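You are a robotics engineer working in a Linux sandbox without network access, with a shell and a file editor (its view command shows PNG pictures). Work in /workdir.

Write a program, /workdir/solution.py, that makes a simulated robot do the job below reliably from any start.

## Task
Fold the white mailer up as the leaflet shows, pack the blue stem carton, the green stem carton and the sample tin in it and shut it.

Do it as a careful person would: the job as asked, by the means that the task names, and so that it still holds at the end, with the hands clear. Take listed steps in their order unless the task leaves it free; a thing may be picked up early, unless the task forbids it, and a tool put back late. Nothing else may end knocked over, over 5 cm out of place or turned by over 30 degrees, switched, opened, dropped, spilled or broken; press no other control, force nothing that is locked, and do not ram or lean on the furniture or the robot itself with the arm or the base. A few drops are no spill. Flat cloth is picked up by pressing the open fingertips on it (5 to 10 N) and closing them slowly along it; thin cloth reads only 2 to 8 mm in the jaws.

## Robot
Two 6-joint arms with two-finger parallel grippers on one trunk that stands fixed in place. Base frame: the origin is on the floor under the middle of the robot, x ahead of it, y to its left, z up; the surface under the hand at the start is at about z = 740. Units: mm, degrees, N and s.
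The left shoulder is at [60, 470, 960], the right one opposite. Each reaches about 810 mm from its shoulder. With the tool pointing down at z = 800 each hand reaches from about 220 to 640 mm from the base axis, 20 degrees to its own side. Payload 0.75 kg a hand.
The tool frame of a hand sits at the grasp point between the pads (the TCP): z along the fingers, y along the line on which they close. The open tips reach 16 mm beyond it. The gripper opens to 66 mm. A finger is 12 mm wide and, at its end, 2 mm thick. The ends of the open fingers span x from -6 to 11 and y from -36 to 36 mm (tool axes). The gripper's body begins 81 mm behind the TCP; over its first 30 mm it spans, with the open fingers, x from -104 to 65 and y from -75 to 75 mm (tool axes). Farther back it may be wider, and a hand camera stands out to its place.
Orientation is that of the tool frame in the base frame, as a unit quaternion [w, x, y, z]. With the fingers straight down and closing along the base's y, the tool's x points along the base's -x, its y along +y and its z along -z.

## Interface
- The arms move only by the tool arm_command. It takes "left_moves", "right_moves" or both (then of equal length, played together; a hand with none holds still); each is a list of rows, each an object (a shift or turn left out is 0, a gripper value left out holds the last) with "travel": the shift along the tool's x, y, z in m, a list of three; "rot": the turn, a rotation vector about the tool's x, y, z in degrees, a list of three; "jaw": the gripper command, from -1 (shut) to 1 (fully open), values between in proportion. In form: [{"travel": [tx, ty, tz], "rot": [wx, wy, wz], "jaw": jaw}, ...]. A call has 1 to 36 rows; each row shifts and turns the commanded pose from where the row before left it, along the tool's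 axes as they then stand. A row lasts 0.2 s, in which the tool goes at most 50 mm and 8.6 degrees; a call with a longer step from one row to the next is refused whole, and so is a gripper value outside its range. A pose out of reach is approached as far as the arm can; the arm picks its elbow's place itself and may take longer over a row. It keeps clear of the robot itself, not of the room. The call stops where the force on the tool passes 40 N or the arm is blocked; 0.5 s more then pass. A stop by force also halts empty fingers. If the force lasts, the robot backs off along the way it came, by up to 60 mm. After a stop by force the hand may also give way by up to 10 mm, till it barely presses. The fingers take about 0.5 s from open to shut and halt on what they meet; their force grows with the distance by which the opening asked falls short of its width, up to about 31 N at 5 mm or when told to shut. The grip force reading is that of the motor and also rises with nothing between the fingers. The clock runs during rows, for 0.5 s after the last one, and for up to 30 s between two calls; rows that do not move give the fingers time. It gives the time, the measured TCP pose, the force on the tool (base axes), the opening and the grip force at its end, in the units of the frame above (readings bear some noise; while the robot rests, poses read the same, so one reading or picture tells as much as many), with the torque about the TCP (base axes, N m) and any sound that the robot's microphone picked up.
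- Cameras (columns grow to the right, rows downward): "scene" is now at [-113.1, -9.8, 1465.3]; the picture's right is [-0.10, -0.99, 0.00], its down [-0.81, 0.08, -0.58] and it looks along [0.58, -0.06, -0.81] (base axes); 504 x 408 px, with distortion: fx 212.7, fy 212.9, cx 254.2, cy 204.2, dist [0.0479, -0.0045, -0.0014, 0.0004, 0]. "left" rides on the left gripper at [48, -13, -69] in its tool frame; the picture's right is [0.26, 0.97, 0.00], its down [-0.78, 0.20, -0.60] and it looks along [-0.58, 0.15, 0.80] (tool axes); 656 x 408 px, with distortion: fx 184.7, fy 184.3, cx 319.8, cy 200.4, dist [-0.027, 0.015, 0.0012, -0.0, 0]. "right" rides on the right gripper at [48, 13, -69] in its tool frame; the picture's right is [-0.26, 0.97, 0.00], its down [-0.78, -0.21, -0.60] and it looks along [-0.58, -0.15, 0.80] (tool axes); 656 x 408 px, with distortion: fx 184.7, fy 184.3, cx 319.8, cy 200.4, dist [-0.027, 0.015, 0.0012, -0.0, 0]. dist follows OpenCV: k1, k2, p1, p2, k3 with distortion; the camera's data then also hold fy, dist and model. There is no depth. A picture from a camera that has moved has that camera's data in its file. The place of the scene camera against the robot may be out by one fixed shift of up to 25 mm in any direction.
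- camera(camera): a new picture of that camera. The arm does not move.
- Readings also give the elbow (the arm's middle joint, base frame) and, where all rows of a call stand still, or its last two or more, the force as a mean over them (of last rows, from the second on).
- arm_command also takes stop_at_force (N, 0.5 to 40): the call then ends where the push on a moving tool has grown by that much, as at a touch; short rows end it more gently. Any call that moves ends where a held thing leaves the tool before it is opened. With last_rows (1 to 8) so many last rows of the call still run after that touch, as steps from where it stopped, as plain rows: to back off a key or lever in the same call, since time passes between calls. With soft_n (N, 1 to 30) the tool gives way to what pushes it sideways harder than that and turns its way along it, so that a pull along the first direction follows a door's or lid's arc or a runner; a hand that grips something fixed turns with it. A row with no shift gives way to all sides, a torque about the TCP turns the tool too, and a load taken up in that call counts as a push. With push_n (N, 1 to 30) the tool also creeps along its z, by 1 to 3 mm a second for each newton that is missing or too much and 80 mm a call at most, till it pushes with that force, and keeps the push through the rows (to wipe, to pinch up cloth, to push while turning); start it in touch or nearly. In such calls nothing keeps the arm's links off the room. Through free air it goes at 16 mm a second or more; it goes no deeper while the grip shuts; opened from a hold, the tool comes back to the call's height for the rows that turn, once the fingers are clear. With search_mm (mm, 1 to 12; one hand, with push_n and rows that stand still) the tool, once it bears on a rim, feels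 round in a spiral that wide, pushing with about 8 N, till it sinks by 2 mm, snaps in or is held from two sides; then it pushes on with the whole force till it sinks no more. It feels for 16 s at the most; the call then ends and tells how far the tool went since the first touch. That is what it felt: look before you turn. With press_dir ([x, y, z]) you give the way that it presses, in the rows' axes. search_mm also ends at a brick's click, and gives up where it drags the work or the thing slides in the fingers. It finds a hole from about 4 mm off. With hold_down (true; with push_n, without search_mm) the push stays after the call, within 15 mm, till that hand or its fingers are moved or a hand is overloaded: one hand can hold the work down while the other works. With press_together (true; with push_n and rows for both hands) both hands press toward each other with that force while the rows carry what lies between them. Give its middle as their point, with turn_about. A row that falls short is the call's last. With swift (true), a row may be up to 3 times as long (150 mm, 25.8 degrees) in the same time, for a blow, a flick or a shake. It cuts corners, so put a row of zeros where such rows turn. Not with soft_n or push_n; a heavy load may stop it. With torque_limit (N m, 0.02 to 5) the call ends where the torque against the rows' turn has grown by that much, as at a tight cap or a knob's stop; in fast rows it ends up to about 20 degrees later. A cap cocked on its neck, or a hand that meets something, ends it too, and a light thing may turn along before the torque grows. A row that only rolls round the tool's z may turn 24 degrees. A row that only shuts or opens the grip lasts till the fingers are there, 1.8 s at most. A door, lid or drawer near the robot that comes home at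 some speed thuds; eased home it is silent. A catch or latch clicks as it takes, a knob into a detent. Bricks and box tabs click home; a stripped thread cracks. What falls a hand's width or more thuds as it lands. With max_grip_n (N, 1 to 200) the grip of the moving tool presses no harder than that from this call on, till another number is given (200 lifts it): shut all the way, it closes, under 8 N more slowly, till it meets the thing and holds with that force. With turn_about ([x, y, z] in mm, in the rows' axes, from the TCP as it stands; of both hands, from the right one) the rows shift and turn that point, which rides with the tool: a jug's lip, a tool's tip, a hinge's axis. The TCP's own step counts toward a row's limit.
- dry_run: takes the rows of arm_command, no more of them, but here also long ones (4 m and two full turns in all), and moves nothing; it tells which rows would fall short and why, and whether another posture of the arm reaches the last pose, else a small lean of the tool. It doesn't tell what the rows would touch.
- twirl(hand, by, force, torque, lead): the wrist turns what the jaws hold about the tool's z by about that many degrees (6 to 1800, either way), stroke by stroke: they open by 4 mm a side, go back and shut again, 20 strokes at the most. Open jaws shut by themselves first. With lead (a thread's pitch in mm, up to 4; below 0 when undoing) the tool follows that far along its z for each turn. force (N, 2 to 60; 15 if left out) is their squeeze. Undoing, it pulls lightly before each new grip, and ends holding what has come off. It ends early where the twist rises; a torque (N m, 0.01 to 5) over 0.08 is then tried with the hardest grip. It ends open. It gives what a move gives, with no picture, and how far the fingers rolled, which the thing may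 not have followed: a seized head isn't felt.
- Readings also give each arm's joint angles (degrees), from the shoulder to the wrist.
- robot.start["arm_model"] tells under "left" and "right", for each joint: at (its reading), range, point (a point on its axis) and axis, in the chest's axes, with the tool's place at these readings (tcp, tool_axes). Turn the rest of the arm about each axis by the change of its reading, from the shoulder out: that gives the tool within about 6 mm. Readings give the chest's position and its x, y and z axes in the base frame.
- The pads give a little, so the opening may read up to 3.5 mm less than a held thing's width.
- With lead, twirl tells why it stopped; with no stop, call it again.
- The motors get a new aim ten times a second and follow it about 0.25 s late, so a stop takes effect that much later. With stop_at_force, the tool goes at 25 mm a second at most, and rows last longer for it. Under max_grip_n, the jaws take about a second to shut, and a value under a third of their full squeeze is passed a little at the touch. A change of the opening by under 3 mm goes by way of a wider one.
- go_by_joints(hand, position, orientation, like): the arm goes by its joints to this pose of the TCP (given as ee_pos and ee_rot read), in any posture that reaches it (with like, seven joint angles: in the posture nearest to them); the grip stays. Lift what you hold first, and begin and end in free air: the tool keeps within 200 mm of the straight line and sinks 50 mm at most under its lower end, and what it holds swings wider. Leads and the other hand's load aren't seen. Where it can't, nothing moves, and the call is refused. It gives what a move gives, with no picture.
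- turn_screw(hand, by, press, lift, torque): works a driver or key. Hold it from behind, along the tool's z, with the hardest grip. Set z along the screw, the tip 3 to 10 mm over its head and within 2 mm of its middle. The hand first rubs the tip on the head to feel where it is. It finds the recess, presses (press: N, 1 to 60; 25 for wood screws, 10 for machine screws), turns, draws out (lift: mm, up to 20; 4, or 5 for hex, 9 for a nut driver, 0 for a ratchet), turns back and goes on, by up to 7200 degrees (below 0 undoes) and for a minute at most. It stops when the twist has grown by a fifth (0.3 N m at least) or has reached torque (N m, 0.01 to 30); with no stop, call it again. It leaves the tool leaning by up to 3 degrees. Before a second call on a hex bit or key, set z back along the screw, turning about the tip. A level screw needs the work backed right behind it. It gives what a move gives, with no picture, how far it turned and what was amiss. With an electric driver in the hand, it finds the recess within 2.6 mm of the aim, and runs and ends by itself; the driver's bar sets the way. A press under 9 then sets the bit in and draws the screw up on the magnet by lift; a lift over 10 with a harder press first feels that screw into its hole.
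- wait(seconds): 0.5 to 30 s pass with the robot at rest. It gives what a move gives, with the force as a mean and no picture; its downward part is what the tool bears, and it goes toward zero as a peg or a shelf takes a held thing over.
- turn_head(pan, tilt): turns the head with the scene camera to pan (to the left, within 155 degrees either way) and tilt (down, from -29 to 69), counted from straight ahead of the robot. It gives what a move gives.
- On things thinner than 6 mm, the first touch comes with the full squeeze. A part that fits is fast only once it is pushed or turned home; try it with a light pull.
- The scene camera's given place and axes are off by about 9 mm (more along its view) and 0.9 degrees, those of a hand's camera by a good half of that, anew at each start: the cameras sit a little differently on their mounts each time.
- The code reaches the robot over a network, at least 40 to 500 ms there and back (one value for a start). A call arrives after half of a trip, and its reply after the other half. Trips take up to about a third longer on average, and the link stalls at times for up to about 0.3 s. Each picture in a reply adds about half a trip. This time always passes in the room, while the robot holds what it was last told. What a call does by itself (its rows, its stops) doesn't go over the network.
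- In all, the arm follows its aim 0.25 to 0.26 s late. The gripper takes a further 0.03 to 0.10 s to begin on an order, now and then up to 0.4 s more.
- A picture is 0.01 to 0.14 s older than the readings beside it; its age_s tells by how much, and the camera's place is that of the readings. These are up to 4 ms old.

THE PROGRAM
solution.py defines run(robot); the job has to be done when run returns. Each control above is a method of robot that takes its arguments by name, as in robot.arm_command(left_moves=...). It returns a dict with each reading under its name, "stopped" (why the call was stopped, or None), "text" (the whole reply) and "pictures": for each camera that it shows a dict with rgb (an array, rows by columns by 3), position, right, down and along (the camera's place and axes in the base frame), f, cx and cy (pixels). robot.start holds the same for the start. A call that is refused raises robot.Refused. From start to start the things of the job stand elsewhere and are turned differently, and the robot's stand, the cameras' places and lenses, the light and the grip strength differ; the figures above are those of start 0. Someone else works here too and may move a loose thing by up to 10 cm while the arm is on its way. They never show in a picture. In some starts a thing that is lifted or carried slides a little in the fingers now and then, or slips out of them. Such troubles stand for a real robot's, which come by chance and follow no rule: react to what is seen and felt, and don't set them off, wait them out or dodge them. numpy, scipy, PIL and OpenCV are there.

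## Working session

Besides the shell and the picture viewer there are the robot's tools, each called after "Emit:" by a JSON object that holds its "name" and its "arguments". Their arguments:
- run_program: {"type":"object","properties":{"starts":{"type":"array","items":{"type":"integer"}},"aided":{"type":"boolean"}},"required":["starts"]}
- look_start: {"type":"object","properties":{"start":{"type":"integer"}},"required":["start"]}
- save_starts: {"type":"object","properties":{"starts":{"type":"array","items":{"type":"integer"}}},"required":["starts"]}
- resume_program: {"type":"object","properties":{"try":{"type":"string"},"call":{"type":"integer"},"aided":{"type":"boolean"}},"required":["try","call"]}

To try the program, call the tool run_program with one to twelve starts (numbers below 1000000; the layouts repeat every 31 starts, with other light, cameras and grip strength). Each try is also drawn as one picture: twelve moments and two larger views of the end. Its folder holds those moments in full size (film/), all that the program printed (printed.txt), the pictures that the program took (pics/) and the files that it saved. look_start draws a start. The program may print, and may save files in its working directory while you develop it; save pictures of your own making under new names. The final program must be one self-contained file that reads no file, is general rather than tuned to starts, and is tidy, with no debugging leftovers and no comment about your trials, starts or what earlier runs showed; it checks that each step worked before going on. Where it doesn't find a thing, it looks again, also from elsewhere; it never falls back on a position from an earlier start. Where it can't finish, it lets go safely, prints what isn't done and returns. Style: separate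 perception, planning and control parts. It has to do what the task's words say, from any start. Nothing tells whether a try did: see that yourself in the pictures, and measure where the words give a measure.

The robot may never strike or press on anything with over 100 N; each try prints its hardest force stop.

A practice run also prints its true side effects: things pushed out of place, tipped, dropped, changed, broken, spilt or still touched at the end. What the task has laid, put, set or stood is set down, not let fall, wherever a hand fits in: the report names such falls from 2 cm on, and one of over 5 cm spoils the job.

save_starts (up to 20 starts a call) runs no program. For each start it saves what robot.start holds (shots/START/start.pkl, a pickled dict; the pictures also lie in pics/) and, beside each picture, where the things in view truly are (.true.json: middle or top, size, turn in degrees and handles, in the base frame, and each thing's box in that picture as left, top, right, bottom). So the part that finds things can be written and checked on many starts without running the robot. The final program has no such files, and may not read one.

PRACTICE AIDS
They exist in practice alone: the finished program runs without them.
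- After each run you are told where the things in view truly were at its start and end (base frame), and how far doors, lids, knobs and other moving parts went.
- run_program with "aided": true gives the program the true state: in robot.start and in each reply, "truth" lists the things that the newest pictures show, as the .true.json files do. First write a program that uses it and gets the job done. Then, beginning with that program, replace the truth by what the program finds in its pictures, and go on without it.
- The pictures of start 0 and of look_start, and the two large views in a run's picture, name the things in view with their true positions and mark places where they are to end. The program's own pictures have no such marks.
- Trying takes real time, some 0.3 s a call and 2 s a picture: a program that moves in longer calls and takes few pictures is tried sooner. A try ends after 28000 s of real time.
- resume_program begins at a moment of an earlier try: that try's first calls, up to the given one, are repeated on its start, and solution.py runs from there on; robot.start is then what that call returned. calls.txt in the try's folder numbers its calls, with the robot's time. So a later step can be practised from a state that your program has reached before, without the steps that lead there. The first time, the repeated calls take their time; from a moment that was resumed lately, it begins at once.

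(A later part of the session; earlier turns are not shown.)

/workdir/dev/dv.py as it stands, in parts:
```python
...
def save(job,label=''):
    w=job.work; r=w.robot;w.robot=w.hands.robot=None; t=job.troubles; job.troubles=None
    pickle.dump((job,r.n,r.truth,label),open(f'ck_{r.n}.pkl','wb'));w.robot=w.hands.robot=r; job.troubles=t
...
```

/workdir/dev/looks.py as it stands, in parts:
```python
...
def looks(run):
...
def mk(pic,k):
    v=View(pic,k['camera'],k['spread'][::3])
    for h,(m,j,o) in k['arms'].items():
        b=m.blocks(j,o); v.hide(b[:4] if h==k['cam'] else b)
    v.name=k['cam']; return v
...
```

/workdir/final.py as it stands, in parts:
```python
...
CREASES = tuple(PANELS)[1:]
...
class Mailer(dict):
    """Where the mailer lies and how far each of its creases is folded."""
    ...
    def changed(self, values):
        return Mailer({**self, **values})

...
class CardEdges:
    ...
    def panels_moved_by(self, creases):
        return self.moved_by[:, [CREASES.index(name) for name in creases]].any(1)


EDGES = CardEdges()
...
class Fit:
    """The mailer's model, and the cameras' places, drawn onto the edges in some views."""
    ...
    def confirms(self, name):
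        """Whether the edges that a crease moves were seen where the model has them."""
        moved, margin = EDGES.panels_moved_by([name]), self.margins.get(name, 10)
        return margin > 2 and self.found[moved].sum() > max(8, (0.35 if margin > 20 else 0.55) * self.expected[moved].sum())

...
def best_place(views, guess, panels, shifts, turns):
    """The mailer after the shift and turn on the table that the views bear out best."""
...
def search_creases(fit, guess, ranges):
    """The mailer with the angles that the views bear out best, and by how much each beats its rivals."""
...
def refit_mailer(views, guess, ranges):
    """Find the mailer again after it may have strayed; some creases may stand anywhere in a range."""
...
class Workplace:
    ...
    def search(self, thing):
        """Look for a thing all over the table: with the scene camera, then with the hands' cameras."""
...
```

View /workdir/pics/m.png

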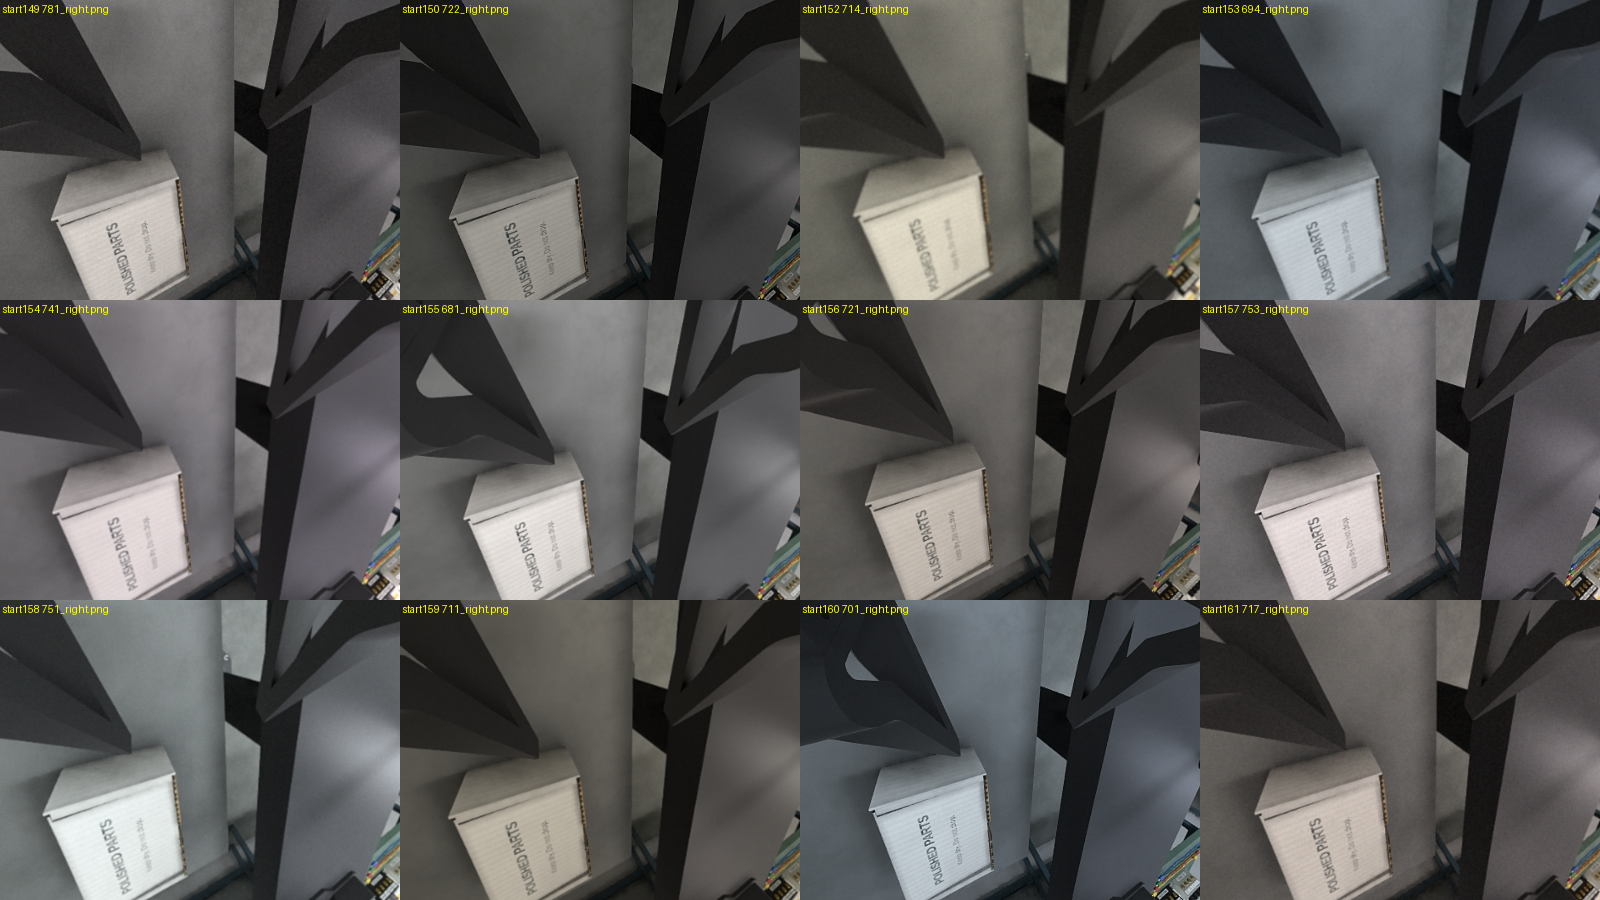

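```bash
cd /workdir && python3 - <<'E'
import glob,numpy as np,cv2
from PIL import Image
fs=sorted(glob.glob('runs/083_start158/pics/*scene.png'))[10:]
st=np.median([np.asarray(Image.open(f).convert('RGB')) for f in fs],0).astype(np.uint8)
im=Image.fromarray(st).crop((165,70,300,175)).resize((135*7,105*7),Image.LANCZOS); im.save('pics/m.png')
E
```

```text
(no output)
```

View /workdir/pics/m.png

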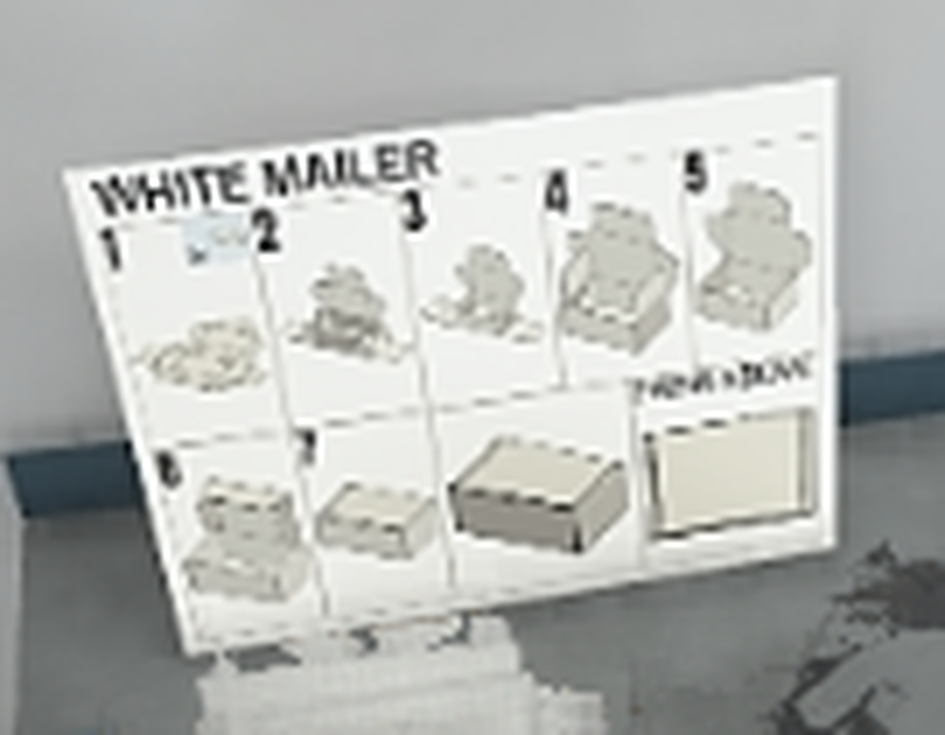

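```bash
cd /workdir && cat dev/dv.py | head -150; cat s; grep -c . runs/082_start145/out.txt; grep -i "look" runs/082_start145/out.txt | sed -n 10,14p | cut -c1-250
```

```text
"""dev harness: loads src/*.py as module `sol`, logs calls, keeps checkpoints"""
import traceback,sys,glob,types,pickle,os,time,numpy as np
np.set_printoptions(suppress=True,linewidth=200,precision=2)
sol=types.ModuleType('sol');sys.modules['sol']=sol
for f in sorted(glob.glob('/workdir/src/*.py')): exec(compile(open(f).read(),f,'exec'),sol.__dict__)
globals().update({k:v for k,v in sol.__dict__.items() if not k.startswith('__')})
def load(p):
    out=[];f=open(p,'rb')
    while True:
        try: out.append(pickle.load(f))
        except EOFError: return out
class Log:
    def __init__(s,robot,n=0):
        s.r=robot; s.start=robot.start; s.Refused=robot.Refused; s.f=open('log.pkl','wb'); pickle.dump(('start',{},robot.start),s.f); s.last=robot.start; s.n=n; s.truth={}; s.w=None; s.fresh=set(); s.seen=set()
    def note(s,name,**k):
        pickle.dump(('note',dict(name=name,n=s.n,**k),None),s.f); s.f.flush()
    def __getattr__(s,n):
        def f(**k):
            r=getattr(s.r,n)(**k); s.n+=1; pickle.dump((n,dict(k,n=s.n),r),s.f); s.f.flush()
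            if 'left_ee_pos' in r: s.last=r
            if r.get('stopped'): P('STOP',s.n,r['stopped'][:95])
            for l in r['text'].split('\n'):
                if n!='camera' and not l.startswith(('time','left_','right_','chest','head ','stop','left joints','right joints')): P('  >>',s.n,l)
            if r.get('truth'):
                s.fresh={t['name'] for t in r['truth']}; s.seen|=s.fresh; s.truth.update({t['name']:t for t in r['truth']})
            return r
        return f
_out=None
def P(*a):
    global _out
    if _out is None: _out=open('out.txt','w')
    def f(x):
        if isinstance(x,dict): return '{'+', '.join(f'{short(k)} {v:.1f}' if isinstance(v,(float,int)) else f'{k} {v}' for k,v in x.items() if not isinstance(v,(float,int)) or abs(v)>.25)+'}'
        if isinstance(x,float): return f'{x:.2f}'
        return x
    print(*map(f,a),file=_out,flush=True)
def short(k): return k.replace('left ','L').replace('right ','R').replace('front ear','fe').replace('back ear','be')
TN={'front':'front wall','back':'back wall','lid':'lid','tuck':'tuck flap'}
for s_ in HANDS: TN.update({f'{s_} front ear':f'{s_} front ear',f'{s_} back ear':f'{s_} back ear',f'{s_} wing':f'{s_} lid wing',f'{s_} outer':f'{s_} outer wall',f'{s_} top':f'{s_} wall top',f'{s_} inner':f'{s_} inner wall'})
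def true_state(T,only=None):
    m={}
    if 'white mailer' in T:
        t=T['white mailer'];m.update(x=t['centre'][0],y=t['centre'][1],yaw=t['yaw'],dz=t['centre'][2]-741.5 if t['centre'][2]>742 else 0,tilt=t['tilt'])
    for k,n in TN.items():
        n='white mailer '+n
        if n in T and (only is None or n in only): m[k]=T[n]['now']
    return m
def tell(w,label=''):
    r=w.robot;P(r.n,label,'t',r.last['time'],true_state(r.truth,r.fresh))
    r.note('state',label=label,truth=true_state(r.truth),mailer=dict(w.mailer or {}),arms={h:(a.model,a.joints,a.opening) for h,a in w.hands.arms.items()})
def tips(w,*hs):
    B=inverse(w.mailer.frame)
    for h in hs or HANDS: P('    ',h,'tip',(B@w.hands[h].pose)[:3,3].round(1),'goal',(B@w.hands[h].goal_pose)[:3,3].round(1),'F',(B[:3,:3]@w.robot.last[h+'_contact_force']).round(),'w',w.hands[h].opening)
def save(job,label=''):
    w=job.work; r=w.robot;w.robot=w.hands.robot=None; t=job.troubles; job.troubles=None
    pickle.dump((job,r.n,r.truth,label),open(f'ck_{r.n}.pkl','wb'));w.robot=w.hands.robot=r; job.troubles=t
def begin(robot,ck=None):
    sol.print=P
    if not ck: return sol.Job(Log(robot)),None
    job,n,T,label=pickle.load(open(glob.glob(f'/workdir/runs/{ck[0]}*/ck_{ck[1]}.pkl')[0],'rb')); w=job.work; w.robot=w.hands.robot=Log(robot,n);w.robot.truth=T
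    job.troubles=StepFailed,robot.Refused
    if 'left_ee_pos' in robot.start:
        for a in w.hands.arms.values(): a.read(robot.start)
    return job,label
def go(robot,ck=None,until=None,attempts=None):
    job,label=begin(robot,ck); steps=list(job.steps()); r=job.work.robot; t0=time.time()
    if attempts: sol.ATTEMPTS=attempts
    while label and steps[0][0]!=label: steps.pop(0)
    try:
        for what,done,action,*args in steps:
            if until and until in what: save(job,what); P('#',r.n,'UNTIL',what); return job
            def check():
                ok=done()
                if not ok: save(job,what); P('#',r.n,what,f't{r.last.get("time",0):.0f} real{time.time()-t0:.0f}')
                return ok
            job.do(what,check,action,*args)
        job.free_hands(); P('#',r.n,'ALL DONE',f't{r.last.get("time",0):.0f} real{time.time()-t0:.0f}')
    except Exception as e:
        P('#',r.n,'EXC',repr(e),[f'{os.path.basename(t.filename)}:{t.lineno}' for t in traceback.extract_tb(e.__traceback__)])
    return job
_recover=sol.Job.recover
def recover(self):
    P('  at',[f'{t.name}:{t.lineno}' for t in traceback.extract_tb(sys.exc_info()[2]) if 'src' in t.filename]); _recover(self)
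sol.Job.recover=recover
_view=sol.Workplace.view
def view(self,camera,*a,**k):
    v=_view(self,camera,*a,**k);r=self.robot
    r.note('view',cam=camera,camera=v.camera,spread=v.spread,truth=true_state(r.truth),fresh=true_state(r.truth,r.fresh),mailer=dict(self.mailer or {}),arms={h:(a.model,a.joints,a.opening) for h,a in self.hands.arms.items()});return v
sol.Workplace.view=view

_take=sol.Hands.take
def take(self,reply):
    r=_take(self,reply)
    if hasattr(self.robot,'note'): self.robot.note('servo',truth=true_state(self.robot.truth),d={h:(a.goal.copy(),a.aim.copy(),a.way.copy(),a.joints.copy(),a.push.copy(),a.opening) for h,a in self.arms.items()})
    return r
sol.Hands.take=take

# ---- clearance helpers
from scipy.spatial import ConvexHull
def planes(b): return np.unique(ConvexHull(b).equations.round(5),axis=0)
def sdf(b,p): e=planes(b); return (p@e[:,:3].T+e[:,3]).max(1)
def dense(b,n=7):
    s=np.linspace(0,1,n)[:,None,None,None]; return (s*b[:,None]+(1-s)*b[None]).reshape(-1,3)
PP={}
for i_,(n_,p_) in enumerate(PANELS.items()):
    lo,hi=p_.outline.min(0),p_.outline.max(0); g=cuboid(np.arange(lo[0],hi[0],3),np.arange(lo[1],hi[1],3),[0])
    PP[n_]=np.r_[g[p_.outside_by(g)<0],EDGES.points[EDGES.panel==i_]]
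BN=['f-','f+','r-','r+','rail','wrist','mount','cam','fore','upper']
PLATFORM=cuboid((-300,200),(-700,700),(600,833))
def clear(w,state,mailer=None,lim=8):
    """state {hand:(pose,opening)}"""
    out=[];bl={}
    for h in HANDS:
        a=w.hands[h]
        if h in state:
            j=a.model.posture(state[h][0])
            if j is None: out.append(f'{h} UNREACHABLE'); continue
            if a.model.margin(j)<8 or abs(j[4])<12: out.append(f'{h} joints {j.round()}')
            bl[h]=a.model.blocks(j,state[h][1])
        else: bl[h]=a.model.blocks(a.joints,a.opening)
    for h in bl:
        if h not in state: continue
        for n,b in zip(BN[:9],bl[h]):
            if n[0]!='f' or n=='fore':
                if b[:,2].min()-TABLE_Z<lim: out.append(f'{h[0]}.{n}-table {b[:,2].min()-TABLE_Z:.0f}')
            d=sdf(PLATFORM,dense(b)).min()
            if d<lim+8: out.append(f'{h[0]}.{n}-platform {d:.0f}')
            for pn,f in (mailer or w.mailer).panel_frames().items():
                d=sdf(b,apply(f,PP[pn])).min()-1.5
                if d<(lim if n[:2] not in('f-','f+') else 2): out.append(f'{h[0]}.{n}-{short(pn)} {d:.0f}')
    if len(bl)==2:
        d=min((min(sdf(a,dense(b)).min(),sdf(b,dense(a)).min()),m,n) for m,a in zip(BN[:9],bl['left']) for n,b in zip(BN[:9],bl['right']))
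        if d[0]<25: out.append(f'l.{d[1]}-r.{d[2]} {d[0]:.0f}')
    return '; '.join(out)
def truth(w,*names):
    t=true_state(w.robot.truth,w.robot.fresh); return {short(k):t.get(k,'?') for k in names}
def mir(h,T): return T if h=='right' else np.diag((-1,1,1,1.))@T@np.diag((1,-1,1,1.))
def fin(p,R,op,toward): return pose(np.array(p,float)-R[:,1]*np.sign(R[:,1]@toward)*op/2-R[:,0]*np.clip(R[:,0]@toward*30,-1,1)*4.9,R)
def ftip(w,h,toward):
    T=inverse(w.mailer.frame)@w.hands[h].pose; return (T[:3,3]+T[:3,1]*np.sign(T[:3,1]@toward)*w.hands[h].opening/2+T[:3,0]*np.clip(T[:3,0]@toward*10,-1,1)*4.9).round(1)
def sync(w):
    t=true_state(w.robot.truth); w.mailer=w.mailer.changed({k:v for k,v in t.items() if k in CREASES})
_route=sol.Surroundings.route
def route(self,target,opening,detours):
    r=_route(self,target,opening,detours); s=self.shortfall(r,opening)
    if s>4: P('  !! route short',self.arm.name,round(s),len(r))
    return r
sol.Surroundings.route=route
_spot=sol.Workplace.spot
def spot(self,hand,thing,*a):
#!/bin/bash
# s RUN: compact step summary
for d in /workdir/runs/${1}_*; do echo "== ${d##*/}"; grep -v "look\|spot\|far -\|click" $d/out.txt | sed -E 's/ t[0-9]+ real[0-9]*//; s/the //g; s/stopped in row [0-9]+ //; s/: force on tool.*/ 40N/; s/: held thing.*/ held/; s/Trouble while trying to [^:]*/TROUBLE/; s/ (stem carton|wall|ear in|flap)//g; s/^# //; s/right/R/g; s/left/L/g; s/fold //; s/sample //' | grep -v "put green aside\|put tin aside\|find mailer" | cut -c1-130 | tr '\n' '|' ; echo; done; date +%T
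99
160 look 0.98 @382,-11,-89.8 err -0,-0,0
166 look 0.97 @383,-13,-89.8 err -0,-1,0
174 look 0.98 @384,-12,-90.0 err -0,-0,0 Rfe 15?
190 look 0.94 @389,-12,-88.1 err 0,-1,-0 front 53 Rfe 18
196 look 0.95 @386,-10,-88.2 err -0,-0,-0
```

```bash
cd /workdir && sed -n 150,175p dev/dv.py | cut -c1-330; python3 - <<'E'
import glob,re,collections
C=collections.Counter();T=collections.Counter();ex=collections.defaultdict(list)
for f in sorted(glob.glob('/workdir/runs/08[12]_*/out.txt')):
    step=None;last=None
    for l in list(open(f)):
        if l.startswith('#'):
            if step and last:
                m=re.search(r'err \S+ (.*)',last)
                if m:
                    T[step]+=1
                    first=' '.join(m[1].split()[:2])
                    if '?' in first: C[step]+=1; ex[step].append(f.split('/')[-2][2:].replace('start','')+':'+m[1].strip())
            step=re.sub(r' t\d+ real\d+','',l.split(' ',2)[2]).strip();last=None
        elif ' look ' in l: last=l
for s in T: print(s,C[s],'/',T[s],ex[s][:6])
E
```

```text
def spot(self,hand,thing,*a):
    ok=_spot(self,hand,thing,*a); t=self.robot.truth.get(thing.name); p=thing.place
    P(self.robot.n,'spot',thing.name[0],f'{p[0,3]:.0f},{p[1,3]:.0f},{wrapped(bearing(p[:3,0]),180):.0f}' if ok else 'NONE',*([f'true {t["centre"][0]:.0f},{t["centre"][1]:.0f},{wrapped(t["yaw"],180):.0f} z{t["centre"][2]:.0f}'+(f' TILT {t["tilt"]}' if t['tilt'] else '')] if t else []))
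    return ok
sol.Workplace.spot=spot
_look=sol.Workplace.look
def look(self,*cams,**k):
    r=self.robot; before=dict(self.mailer); r.seen=set(); f=_look(self,*cams,**k); t=true_state(r.truth,r.seen); M=self.mailer
    r.note('look',before=before,kw=k,after=dict(M)); ex=k.get('expect') or {}
    P(r.n,f'look {f.agreement:.2f} @{M["x"]:.0f},{M["y"]:.0f},{M["yaw"]:.1f}',*([f'err {M["x"]-t["x"]:.0f},{M["y"]-t["y"]:.0f},{M["yaw"]-t["yaw"]:.0f}'+(f' TILT {t["tilt"]}' if t['tilt'] else '')] if 'x' in t else []),
      *[f'{short(n)} {M[n]:.0f}'+('' if f.confirms(n) else '?')+(f'(TRUE {t[n]:.0f})' if abs(t.get(n,M[n])-M[n])>3 else '') for n in CREASES if n in ex or abs(t.get(n,M[n])-M[n])>3 or abs(M[n]-before[n])>3])
    return f
sol.Workplace.look=look
_play=sol.Hands.play
def play(self,joint_paths,*a,**k):
    msg=set()
    for h,p in joint_paths.items():
        p=np.array([self[h].goal]+list(p))
        if abs(np.diff(p,axis=0)).max()>14: msg.add(f'{h} joint step {abs(np.diff(p,axis=0)).max(0).round()} pitch {abs(p[:,4]).min():.0f}')
        if p[:,2].min()<-56: msg.add(f'{h} far {p[:,2].min():.0f}')
    if msg: P('  !!',self.robot.n+1,*msg)
    return _play(self,joint_paths,*a,**k)
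sol.Hands.play=play

_sh=sol.Job.slide_home
def slide_home_(self,l):
raise the back wall 0 / 24 []
raise the front wall 0 / 24 []
stand the back wall up 0 / 24 []
stand the front wall up 0 / 24 []
fold the right back ear in 0 / 24 []
fold the right front ear in 0 / 24 []
lock the right side wall 0 / 24 []
fold the left back ear in 0 / 24 []
fold the left front ear in 0 / 24 []
lock the left side wall 0 / 24 []
bend the lid back 0 / 25 []
push the blue stem carton to the back 1 / 11 ['1_138:Louter 93?(TRUE 90)']
pack the green stem carton 0 / 13 []
crease the tuck flap 4 / 24 ['1_130:front 83?(TRUE 89) lid 2 tuck 69 Rtop 80(TRUE 91) Rinner 98(TRUE 88)', '1_133:front 82?(TRUE 88) lid 6 tuck 69 Lwing -1(TRUE -8)', '2_140:front 82?(TRUE 88) back 86 lid -3 tuck 76 Lwing -5 Louter 94?(TRUE 90) Rinner 95(TRUE 98)', '2_144:front 82?(TRUE 89) lid 5 tuck 71 Lwing -8']
fold the left wing in 6 / 27 ['1_130:front 83?(TRUE 89) lid -7 Lwing 86 Rtop 80(TRUE 91) Rinner 97?(TRUE 88)', '1_133:front 82?(TRUE 89) lid -2 Lwing 85', '1_134:front 83?(TRUE 88) lid -4 Lwing 84 Rtop 82?(TRUE 93) Rinner 96?(TRUE 86)', '1_134:front 83?(TRUE 89) lid -5 Lwing 91 Rtop 81?(TRUE 93) Rinner 95?(TRUE 86)', '2_140:front 85?(TRUE 89) lid -7 Lwing 81 Louter 90 Rinner 94?(TRUE 98)', '2_144:front 82?(TRUE 89) lid -4 Lwing 86']
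fold the right wing in 2 / 35 ['1_130:front 84?(TRUE 90) lid -8 Rwing 85 Rtop 80(TRUE 91) Rinner 97?(TRUE 89)', '1_130:front 86?(TRUE 90) lid -10 Rwing 89 Rtop 80(TRUE 91) Rinner 97?(TRUE 89)']
lower the lid 9 / 26 ['1_129:back 84?(TRUE 88) lid 46? Ltop 83(TRUE 90) Linner 96?(TRUE 90) Rwing 90?(TRUE 93)', '1_131:back 87?(TRUE 90) lid 46? Ltop 81?(TRUE 94) Linner 97?(TRUE 86)', '1_133:lid -2?(TRUE 42) Ltop 81(TRUE 95) Linner 97?(TRUE 85)', '1_133:lid -2?(TRUE 42) Ltop 81?(TRUE 95) Linner 97?(TRUE 85)', '1_133:lid -2?(TRUE 42) Ltop 81(TRUE 95) Linner 97?(TRUE 85)', '1_135:lid 46? Ltop 82?(TRUE 95) Linner 98?(TRUE 85)']
tuck the flap in 8 / 23 ['1_131:back 87?(TRUE 91) lid 85?(TRUE 89) tuck 80(TRUE 91) Ltop 81(TRUE 95) Linner 97?(TRUE 85)', '1_132:lid 85?(TRUE 92) tuck 92?(TRUE 88) Ltop 81(TRUE 95) Linner 97?(TRUE 85) Rwing 86?(TRUE 89)', '1_134:lid 85?(TRUE 92) tuck 92?(TRUE 87) Ltop 81(TRUE 95) Linner 96?(TRUE 85) Rtop 82(TRUE 93)', '1_135:back 87?(TRUE 90) lid 85?(TRUE 90) tuck 81(TRUE 90) Ltop 82(TRUE 95) Linner 98?(TRUE 85)', '1_136:lid 85?(TRUE 92) tuck 81(TRUE 88)', '1_137:back 86?(TRUE 91) lid 85?(TRUE 90) tuck 92? Rwing 86?(TRUE 89)']
press the lid home 0 / 23 []
fetch the blue stem carton from behind the lid 11 / 17 ['1_130:Rtop 80?(TRUE 92) Rinner 98?(TRUE 88)', '1_132:Rtop 79?(TRUE 83)', '1_133:Rtop 80?(TRUE 83)', '1_138:Louter 95?(TRUE 90)', '1_87:Rtop 79?(TRUE 83)', '2_133:Rtop 80?(TRUE 89) Rinner 98?(TRUE 90)']
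pack the blue stem carton 0 / 8 []
pack the sample tin 3 / 11 ['1_132:Rtop 80?(TRUE 83) Rinner 99?(TRUE 96)', '2_133:Rtop 81?(TRUE 89) Rinner 98?(TRUE 90)', '2_151:Rtop 81?(TRUE 89) Rinner 98?(TRUE 90)']
```

```bash
cd /workdir && cat > dev/unconf.py <<'E'
import glob,re,collections,sys
own={'raise the back wall':'back','raise the front wall':'front','stand the back wall up':'back','stand the front wall up':'front','fold the right back ear in':'Rbe','fold the right front ear in':'Rfe','fold the left back ear in':'Lbe','fold the left front ear in':'Lfe','lock the right side wall':'Router','lock the left side wall':'Louter','bend the lid back':'lid','crease the tuck flap':'tuck','fold the left wing in':'Lwing','fold the right wing in':'Rwing','lower the lid':'lid','tuck the flap in':'lid','press the lid home':'lid'}
V=collections.defaultdict(list)
for f in sorted(glob.glob(f'/workdir/runs/{sys.argv[1]}_*/out.txt')):
    step=None;last=None
    for l in list(open(f)):
        if l.startswith('#'):
            if step in own and last:
                m=re.search(r' '+own[step]+r' (-?\d+\??)(\(TRUE (-?\d+)\))?',last)
                V[step].append((m[1]+(f'({m[3]})' if m[2] else '')) if m else '-')
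            step=re.sub(r' t\d+ real\d+','',l.split(' ',2)[2]).strip();last=None
        elif ' look ' in l: last=l
for s in V: print(s[:24].ljust(24),*V[s])
E
python3 dev/unconf.py 082; python3 dev/unconf.py 081 | grep '?'; awk 'length>120' final.py | wc -l;  awk 'length>110' final.py | wc -l; python3 -m pyflakes final.py 2>&1 | head; which ruff black pylint flake8
```

```text
raise the back wall      48 49 49 49 48 48 48 48 48 49 49 49
raise the front wall     53 53 53 53 53 53 53 53 53 53 54 53
stand the back wall up   95 96 94 96 96 95 94 95 96 94 96 96
stand the front wall up  91 90 90 90 89 90 90 89 89 90 91 91
fold the right back ear  84 83 82 84 84 84 83 83 83 82 85 85
fold the right front ear 88 86 89 90 88 88 88 89 88 88 87 89
lock the right side wall 90 90 90 90 90 89 89 94(90) 89 89 90 90
fold the left back ear i 89 87? 89 87 92(87) 90 92 84 86 87? 92(86) 89
fold the left front ear  99 98 97 98 99 96 100 97 96 98 100 96
lock the left side wall  94(90) 93(90) 95(90) 89 94(90) 90 90 95(90) 94(90) 91 90 95(90)
bend the lid back        -46 -46 -47 -48 -37(-43) -50(-46) -46 -46 -47(-42) -47 -45 -48(-44) -49(-43)
crease the tuck flap     72? 77 76 70 75 72? 71 71 72 72? 75 74
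fold the left wing in    85 87 81 91 86 88? 84 91 86 87 85 86 86 88
fold the right wing in   84 91 85 84 92 85 86 81(86) 88(93) 85 92 88 85 84 92 83(87) 91 87
lower the lid            46 46 43 47 46 47 44 47 48 45 46 47
tuck the flap in         87(91) 92 93 93 94 93 93 93 93 93 93 89
press the lid home       92 93 93 92 91 91 91 91 92 93 92 91
fold the left back ear i 92 90 90 91 93 87? 87 88 87? 91(87) 83 96(89)
fold the left front ear  98 87? 97 87? 102 98 98 96 100 97 98 104
fold the left wing in    86 86 87 90(87) 85 84 91 88 88? 87 88? 87 88
lower the lid            46? 48 46? 49 -2?(42) -2?(42) -2?(42) 47 46? 48 46? 48 46? 46?
tuck the flap in         94(89) 93 85?(89) 85?(92) 85?(92) 85?(90) 85?(92) 85?(90) 94 85?(90) 85?(92)
46
127
python3.13: No module named pyflakeswhich: no ruff in (/usr/local/sbin:/usr/local/bin:/usr/sbin:/usr/bin:/sbin:/bin)
which: no black in (/usr/local/sbin:/usr/local/bin:/usr/sbin:/usr/bin:/sbin:/bin)
which: no pylint in (/usr/local/sbin:/usr/local/bin:/usr/sbin:/usr/bin:/sbin:/bin)
which: no flake8 in (/usr/local/sbin:/usr/local/bin:/usr/sbin:/usr/bin:/sbin:/bin)
```

```bash
cd /workdir && grep -H "Lbe 87?\|Lfe 87?\|tuck 72?\|Lwing 88?" runs/08[12]_*/out.txt | sed 's/runs\///; s/\/out.txt//' | awk -F: '{if(c[$1]++<3)print}' | cut -c1-150; cat dev/t52.py | cut -c1-260; cat dev/lk.py | cut -c1-260
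```

```text
081_start129:360 look 0.57 @383,-12,-86.0 err 9,3,1 TILT 2 Lbe 87?
081_start130:340 look 0.60 @386,-5,-85.6 err 1,5,1 TILT 1 Lbe 87? Rtop 80(TRUE 92) Rinner 98(TRUE 88)
081_start130:386 look 0.54 @381,-18,-89.7 err 2,0,1 TILT 2 Lfe 87?(TRUE 100) Rtop 79(TRUE 91) Rinner 97?(TRUE 88)
081_start130:391 look 0.58 @381,-17,-89.6 err 2,1,1 TILT 2 Lfe 87? Rtop 79(TRUE 91) Rinner 97?(TRUE 88)
081_start131:338 look 0.47 @386,-9,-84.9 err 3,-4,1 TILT 2 Lbe 87?
081_start132:345 look 0.62 @389,-8,-86.2 err -2,2,2 TILT 2 Lbe 87?
081_start132:361 look 0.80 @387,-10,-87.0 err -3,-0,0 TILT 1 Lfe 87?(TRUE 96)
081_start132:366 look 0.79 @387,-10,-86.7 err -3,0,0 TILT 1 Lfe 87?
081_start133:357 look 0.54 @379,-6,-87.1 err -2,-3,1 TILT 2 Lbe 87?
081_start133:373 look 0.72 @377,-8,-88.2 err -2,-4,-1 TILT 1 Lfe 87?(TRUE 100)
081_start134:336 look 0.53 @385,-4,-85.4 err -4,3,2 TILT 2 Lbe 87? Rtop 81?(TRUE 94) Rinner 97(TRUE 86)
081_start134:341 look 0.66 @386,-5,-86.1 err -2,3,1 TILT 1 Lbe 87? Rtop 81(TRUE 94) Rinner 97?(TRUE 86)
081_start136:606 look 0.76 @385,-17,-92.8 err 3,3,1 back 82(TRUE 86) lid 1 Lwing 88?
081_start136:611 look 0.74 @385,-18,-92.7 err 3,2,1 lid -1 Lwing 88?
081_start137:378 look 0.55 @385,-9,-87.7 err -2,2,2 TILT 2 Lbe 87? Rinner 95(TRUE 99)
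081_start137:383 look 0.63 @385,-10,-88.9 err -1,1,1 TILT 2 Lbe 87? Rinner 95?(TRUE 99)
081_start138:548 look 0.70 @393,-17,-86.3 err -0,4,1 lid -3 Lwing 88?
081_start138:553 look 0.73 @393,-18,-86.7 err -0,3,0 lid -5(TRUE -8) Lwing 88?
082_start133:341 look 0.56 @384,-12,-86.2 err -1,-4,1 TILT 2 Lbe 87? Rtop 80(TRUE 85)
082_start133:537 look 0.77 @394,-18,-87.8 err 0,-5,0 front 87 lid -2 tuck 72? Lwing 2 Rtop 80(TRUE 89) Rinner 97(TRUE 90)
082_start139:339 look 0.62 @389,-7,-86.9 err 0,-1,1 TILT 2 Lbe 87?
082_start139:344 look 0.62 @391,-8,-87.2 err 2,-2,1 TILT 2 front 87(TRUE 90) Lbe 87?
082_start142:597 look 0.74 @392,-11,-88.3 err -0,-0,1 back 83(TRUE 86) lid -2 Lwing 88?
082_start142:602 look 0.68 @391,-12,-88.2 err 0,-1,1 lid -3(TRUE -8) Lwing 88?
082_start143:537 look 0.80 @400,-15,-88.3 err -3,-0,1 front 86 lid 1 tuck 72? Lwing -2
082_start144:356 look 0.49 @381,-13,-90.2 err 1,-5,-1 TILT 2 Lbe 87?
082_start147:343 look 0.48 @382,-3,-86.8 err -6,2,1 TILT 2 Lbe 87?
082_start147:348 look 0.55 @383,-4,-87.5 err -4,1,1 TILT 2 Lbe 87?
082_start147:554 look 0.79 @389,-8,-88.4 err -4,0,1 lid -1 tuck 72? Lwing -4
082_start151:336 look 0.61 @389,-10,-85.8 err -2,5,2 TILT 1 lid 6 Lbe 87? Rtop 80(TRUE 87) Rinner 97(TRUE 92)
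from looks import *
L=load(glob.glob(f'/workdir/runs/{sys.argv[1]}*/log.pkl')[0]); V={}
for n,k,r in L:
    if n=='camera': pic=r['pictures'][k['camera']]
    elif n=='note' and k['name']=='view': V[k['n']]=(pic,k)
a,b=int(sys.argv[2]),int(sys.argv[3])
ns=[n for n in V if a<=n<=b]; print([(n,V[n][1]['cam']) for n in ns])
views=[mk(*V[n]) for n in ns]; k=V[ns[0]][1]; ex=eval(sys.argv[4])
g=Mailer(k['mailer']).changed({n:v[1] for n,v in ex.items()}).changed(eval(os.environ.get("CH","{}")))
f=refit_mailer(views,g,{n:(v[0],v[2]) for n,v in ex.items()})
print(f.agreement,f.margins,{n:(round(f.mailer[n],1),k['truth'].get(n)) for n in ('x','y','yaw','lid','tuck','back','front','left wing','right wing')},k['truth']['tilt'])
print({short(n):(int(a),int(b)) for n,a,b in zip(PANELS,f.found,f.expected) if b>1})
draw(f)
"""lk.py RUN n...: redo a logged look and draw it"""
from looks import *
ims=[]
for l in looks(sys.argv[1]):
    if 'after' in l and str(l['n']) in sys.argv[2:]:
        views=[mk(*v) for v in l['views']]; ex=eval(os.environ['EX']) if 'EX' in os.environ else l['kw'].get('expect') or {}
        g=Mailer(l['before']).changed({n:v[1] for n,v in ex.items()}); t=time.time()
        f=refit_mailer(views,g,{n:(v[0],v[2]) for n,v in ex.items()})
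        print(l['n'],round(f.agreement,2),round(time.time()-t,1),[v.name for v in views])
        for i,n in enumerate(PANELS):
            if n in ex or n!='floor' and abs(f.mailer[n]-l['truth'].get(n,0))>3: print('  ',n,round(f.mailer[n],1),'true',l['truth'].get(n),'found',f.found[i].round(1),'of',f.expected[i].round(1),'margin',round(f.margins.get(n,-1),1))
        ims.append(draw(f,None))
W=max(i.shape[1] for i in ims); cv2.imwrite('/workdir/pics/m.png',np.concatenate([np.pad(i,((0,0),(0,W-i.shape[1]),(0,0))) for i in ims])[:,:,::-1])
```

```bash
cd /workdir/dev && cat looks.py | cut -c1-240; python3 lk.py 082_start147 348 554 2>&1 | tail -12
```

```text
"""collect logged looks: python3 dev/looks.py run... -> dev/looks/<run>.pkl"""
import sys; sys.path.insert(0,'/workdir/dev')
from dv import *
def looks(run):
    out=[];cur=None;pic=None;T={}
    L=load(glob.glob(f'/workdir/runs/{run}*/log.pkl')[0])
    for n,k,r in L:
        if n=='camera': pic=r['pictures'][k['camera']]
        elif n=='note' and k['name']=='view':
            if cur is None: cur=dict(n=k['n'],views=[],fresh={},mailer=k['mailer']); out.append(cur)
            cur['views'].append((pic,k)); cur['fresh'].update(k['fresh']); cur['truth']=k['truth']
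        elif n=='note' and k['name']=='look':
            if cur: cur.update(k)
            cur=None
        elif n!='note' and not any(x[0]=='note' and x[1]['name']=='look' for x in L[:0]): cur=cur if NEW(L) else None
    return out
_c={}
def NEW(L):
    if id(L) not in _c: _c[id(L)]=any(x[0]=='note' and x[1]['name']=='look' for x in L)
    return _c[id(L)]
def mk(pic,k):
    v=View(pic,k['camera'],k['spread'][::3])
    for h,(m,j,o) in k['arms'].items():
        b=m.blocks(j,o); v.hide(b[:4] if h==k['cam'] else b)
    v.name=k['cam']; return v
def draw(fit,out='/workdir/pics/m.png',s=2,maxw=1300):
    ims=[]
    for v,c in zip(fit.views,fit.cameras):
        C=Contours(fit.mailer.panel_frames(),v,c)
        if len(C.points)<3: continue
        lo=np.maximum(C.pixels.min(0)-25,0).astype(int); hi=(C.pixels.max(0)+25).astype(int)
        im=v.rgb[lo[1]:hi[1],lo[0]:hi[0]]; z=min(420/im.shape[0],650/im.shape[1]); im=cv2.resize((255*(im/255)**.7).astype(np.uint8),None,fx=z,fy=z,interpolation=cv2.INTER_CUBIC)
        for p,d in zip((C.pixels-lo+.5)*z-.5,C.darker): cv2.circle(im,tuple(p.round().astype(int).tolist()),1,(255,0,0) if d else (0,200,255),-1)
        if v.name!='scene': im=im[::-1,::-1]
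        ims.append(np.pad(im,((0,421-im.shape[0]),(0,4),(0,0))))
    im=np.concatenate(ims,1)
    if out: cv2.imwrite(out,im[:,:,::-1])
    return im
348 0.53 1.9 ['left', 'right', 'scene']
   left back ear 93.7 true 88.6 found 29.0 of 45.7 margin 9.1
554 0.79 3.2 ['left', 'scene']
   lid -0.9 true 4.7 found 2.5 of 2.7 margin 12.2
   tuck 79.3 true 68.1 found 5.2 of 17.0 margin 0.8
   left wing -3.9 true -7.8 found 37.7 of 37.7 margin 8.6
```

View /workdir/pics/m.png

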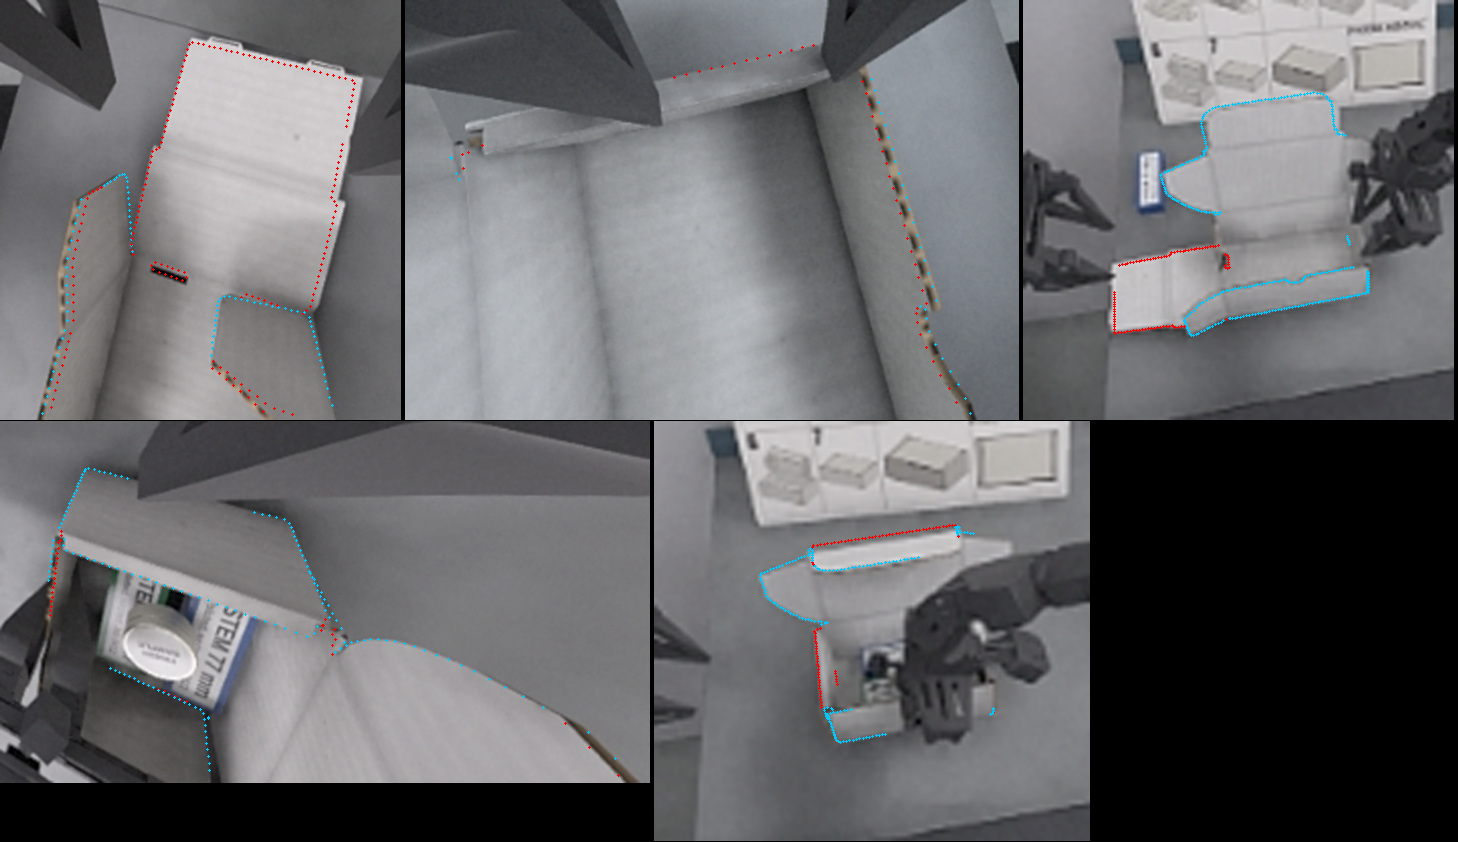

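```bash
cd /workdir/dev && cat > t56.py <<'E'
from looks import *
def refit2(views, guess, ranges, tilt):
    def spreads(mailer):
        creases = {name: 3.0 if abs(mailer[name]) > 3 or name in ranges else 1.0 for name in CREASES}
        return {**creases, "x": 3.0, "y": 3.0, "yaw": 1.5, "z": 2*tilt, "roll": tilt, "pitch": tilt}
    known = ~EDGES.panels_moved_by(ranges)
    placed = best_place(views, guess, known, np.linspace(-8, 8, 9), np.linspace(-5, 5, 9))
    mailer, margins = search_creases(Fit(views, placed, spreads(guess), (5, 5, 3, 2), known), guess, ranges)
    fit = Fit(views, mailer, spreads(mailer), (3, 3, 2, 2))
    fit.margins = margins
    return fit
for run,n in [('081_start129',360),('081_start130',391),('081_start131',338),('081_start132',366),('081_start134',341),('081_start137',383),('082_start139',344),('082_start144',356),('082_start147',343),('082_start147',348),('082_start142',602),('081_start136',611),('081_start138',553)]:
    for l in looks(run):
        if 'after' in l and l['n']==n:
            views=[mk(*v) for v in l['views']]; ex=l['kw'].get('expect') or {}
            g=Mailer(l['before']).changed({n:v[1] for n,v in ex.items()}); R={n:(v[0],v[2]) for n,v in ex.items()}; c=next(iter(ex)); T=l['truth']
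            s=f'{run[2:]} {n} {[v.name[0] for v in views]} true {T[c]:.0f} dz {T["dz"]:.1f} '
            for f in (refit_mailer(views,g,R),refit2(views,g,R,1.0)):
                M=f.mailer; s+=f'| {f.agreement:.2f} {M[c]:.0f}{"" if f.confirms(c) else "?"} m{f.margins[c]:.0f} e {M["x"]-T["x"]:.0f},{M["y"]-T["y"]:.0f},{M["yaw"]-T["yaw"]:.0f} '
            print(s,f'z {M["z"]-741.5:.1f} r {M["roll"]:.1f} p {M["pitch"]:.1f}')
E
python3 t56.py
```

```text
1_start129 360 ['l', 's', 'r'] true 90 dz 2.5 | 0.56 101? m0 e 9,4,1 | 0.85 91 m11 e 10,3,1  z 2.5 r 1.4 p -0.0
1_start130 391 ['l', 'r', 's'] true 100 dz 2.5 | 0.58 103? m16 e 2,1,1 | 0.85 101 m19 e 2,4,1  z 2.0 r 1.5 p -0.1
1_start131 338 ['l', 's', 'r'] true 88 dz 2.5 | 0.47 99? m1 e 3,-4,1 | 0.79 90? m1 e 4,-4,-0  z 2.8 r 1.7 p 0.5
1_start132 366 ['l', 'r', 's'] true 96 dz 0.0 | 0.79 97? m15 e -3,0,0 | 0.85 97 m17 e -3,1,0  z -0.0 r 0.7 p 0.0
1_start134 341 ['l', 'r', 's'] true 89 dz 2.5 | 0.66 95? m12 e -2,3,1 | 0.82 88 m23 e -4,3,0  z 2.0 r 1.1 p 0.2
1_start137 383 ['l', 'r', 's'] true 88 dz 2.5 | 0.63 94? m10 e -1,1,1 | 0.85 88 m28 e -1,1,1  z 2.2 r 1.4 p 0.0
2_start139 344 ['l', 'r', 's'] true 88 dz 2.5 | 0.62 92? m14 e 2,-2,1 | 0.81 88 m21 e 1,-1,0  z 1.4 r 1.3 p 0.1
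2_start144 356 ['l', 's', 'r'] true 88 dz 3.5 | 0.47 99? m1 e 0,-5,0 | 0.79 92 m3 e 2,-5,-1  z 2.3 r 1.9 p 0.3
2_start147 343 ['l', 's', 'r'] true 89 dz 3.5 | 0.47 101? m1 e -6,2,1 | 0.61 109? m2 e -5,1,0  z 2.1 r 1.2 p 0.9
2_start147 348 ['l', 'r', 's'] true 89 dz 3.5 | 0.53 94 m9 e -5,-2,-0 | 0.81 89 m12 e -4,0,-0  z 3.0 r 2.0 p -0.2
2_start142 602 ['l', 'r', 's'] true 87 dz 0.0 | 0.68 87? m5 e 0,-1,1 | 0.70 86? m5 e 1,-0,1  z -0.7 r 0.3 p -0.2
1_start136 611 ['l', 'r', 's'] true 88 dz 0.0 | 0.74 86? m4 e 3,2,1 | 0.76 86 m5 e 3,3,1  z 0.1 r 0.1 p -0.1
1_start138 553 ['l', 'r', 's'] true 87 dz 0.0 | 0.73 88? m3 e -0,3,0 | 0.74 87 m3 e 0,3,0  z -0.8 r -0.0 p -0.2
```

```bash
cd /workdir && python3 - <<'E'
import glob,re,collections
starts=set();T=collections.Counter()
for f in sorted(glob.glob('/workdir/runs/0[5-8]*_*/out.txt')):
    step=None
    for l in open(f):
        if l.startswith('#'):
            step=l.split(' ',2)[2]
            if 'pack the sample' in step: starts.add(f.split('start')[1].split('/')[0])
        elif step and 'held thing' in l and re.search('pack|aside|fetch',step): print(f.split('/')[-2],step[:30],l.strip()[:70])
        elif step and ' look ' in l and 'TILT' in l and '/08' in f: T[re.sub(r' t\d+ real\d+','',step).strip()]+=1
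print(len(starts)); print(dict(T))
E
grep -v " look " runs/081_start137/out.txt | grep -A3 -B2 "held thing" | grep "spot\|held\|heard" | cut -c1-120 | head -20
```

```text
065_start32 put the blue stem carton aside STOP 55 stopped in row 9 (left hand): the held thing left the tool; th
068_start110 fetch the blue stem carton fro STOP 400 stopped in row 6 (left hand): the held thing left the tool; t
081_start137 put the blue stem carton aside STOP 80 stopped in row 3 (left hand): the held thing left the tool; th
081_start137 pack the sample tin t1194 real STOP 550 stopped in row 3 (right hand): the held thing left the tool; 
49
{'fold the left back ear in': 31, 'fold the left front ear in': 12, 'lock the left side wall': 9, 'bend the lid back': 1}
72 spot b 322,168,-5 true 324,166,-5 z749
STOP 80 stopped in row 3 (left hand): the held thing left the tool; the commanded pose is now the measu
91 spot b 321,169,-6 true 324,167,-6 z749
106 spot b 563,171,-0 true 566,168,0 z749
STOP 321 stopped in row 2 (right hand): the held thing left the tool; the commanded pose is now the meas
  >> 327 heard: click, click
545 spot s 460,-357,0 true 459,-360,-80 z748
STOP 550 stopped in row 3 (right hand): the held thing left the tool; the commanded pose is now the meas
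563 spot s 462,-365,0 true 461,-368,-86 z748
584 spot s 402,-16,0 true 404,-19,-10 z769
STOP 696 stopped in row 25 (right hand): the held thing left the tool; the commanded pose is now the mea
```

```bash
cd /workdir && cp -r src ck/src_083 && cd dev && cat ed.py && sed -i 's/(5, 5, 3, 2), known/(5, 3, 2), known/' t56.py && python3 t56.py | cut -d'|' -f3 | head -10; cd .. && awk 'length>120 {print FILENAME":"FNR}' src/*.py | tr '\n' ' '
```

```text
import glob
def sub(a,b,n=1):
    hits=[p for p in sorted(glob.glob('/workdir/src/*.py')) if a in open(p).read()]
    assert sum(open(p).read().count(a) for p in hits)==n or (n==0 and hits),(hits,a)
    for p in hits: s=open(p).read(); open(p,'w').write(s.replace(a,b))
 0.81 92 m3 e 10,3,1  z 2.0 r 1.5 p -0.0
 0.84 101 m18 e 2,4,1  z 1.8 r 1.6 p 0.1
 0.76 92? m0 e 4,-4,-0  z 2.4 r 1.5 p 0.6
 0.85 97 m16 e -3,1,0  z -0.0 r 0.7 p 0.1
 0.81 88 m23 e -3,3,0  z 1.8 r 1.0 p 0.2
 0.85 88 m23 e -1,1,1  z 2.1 r 1.3 p 0.3
 0.79 88 m19 e 1,-1,0  z 1.2 r 1.3 p 0.1
 0.69 93 m2 e 1,-5,-0  z 1.8 r 1.6 p 0.2
 0.54 112? m1 e -5,2,1  z 1.5 r 0.8 p 1.1
 0.77 89 m11 e -5,0,-0  z 2.7 r 1.8 p -0.3
src/15_things.py:19 src/20_arm.py:121 src/30_vision.py:180 src/30_vision.py:187 src/30_vision.py:255 src/30_vision.py:259 src/30_vision.py:272 src/30_vision.py:302 src/40_control.py:131 src/40_control.py:136 src/40_control.py:143 src/40_control.py:166 src/40_control.py:198 src/50_plan.py:83 src/55_folds.py:24 src/55_folds.py:27 src/55_folds.py:30 src/55_folds.py:43 src/55_folds.py:119 src/55_folds.py:135 src/55_folds.py:157 src/55_folds.py:163 src/55_folds.py:209 src/57_table.py:21 src/57_table.py:29 src/57_table.py:30 src/57_table.py:46 src/57_table.py:59 src/57_table.py:102 src/57_table.py:105 src/60_workplace.py:65 src/60_workplace.py:72 src/60_workplace.py:117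 src/60_workplace.py:149 src/60_workplace.py:172 src/60_workplace.py:187 src/60_workplace.py:250 src/70_job.py:42 src/70_job.py:145 src/70_job.py:174 src/70_job.py:233 src/70_job.py:247 src/70_job.py:264 src/70_job.py:306 src/70_job.py:376 src/70_job.py:377 
```

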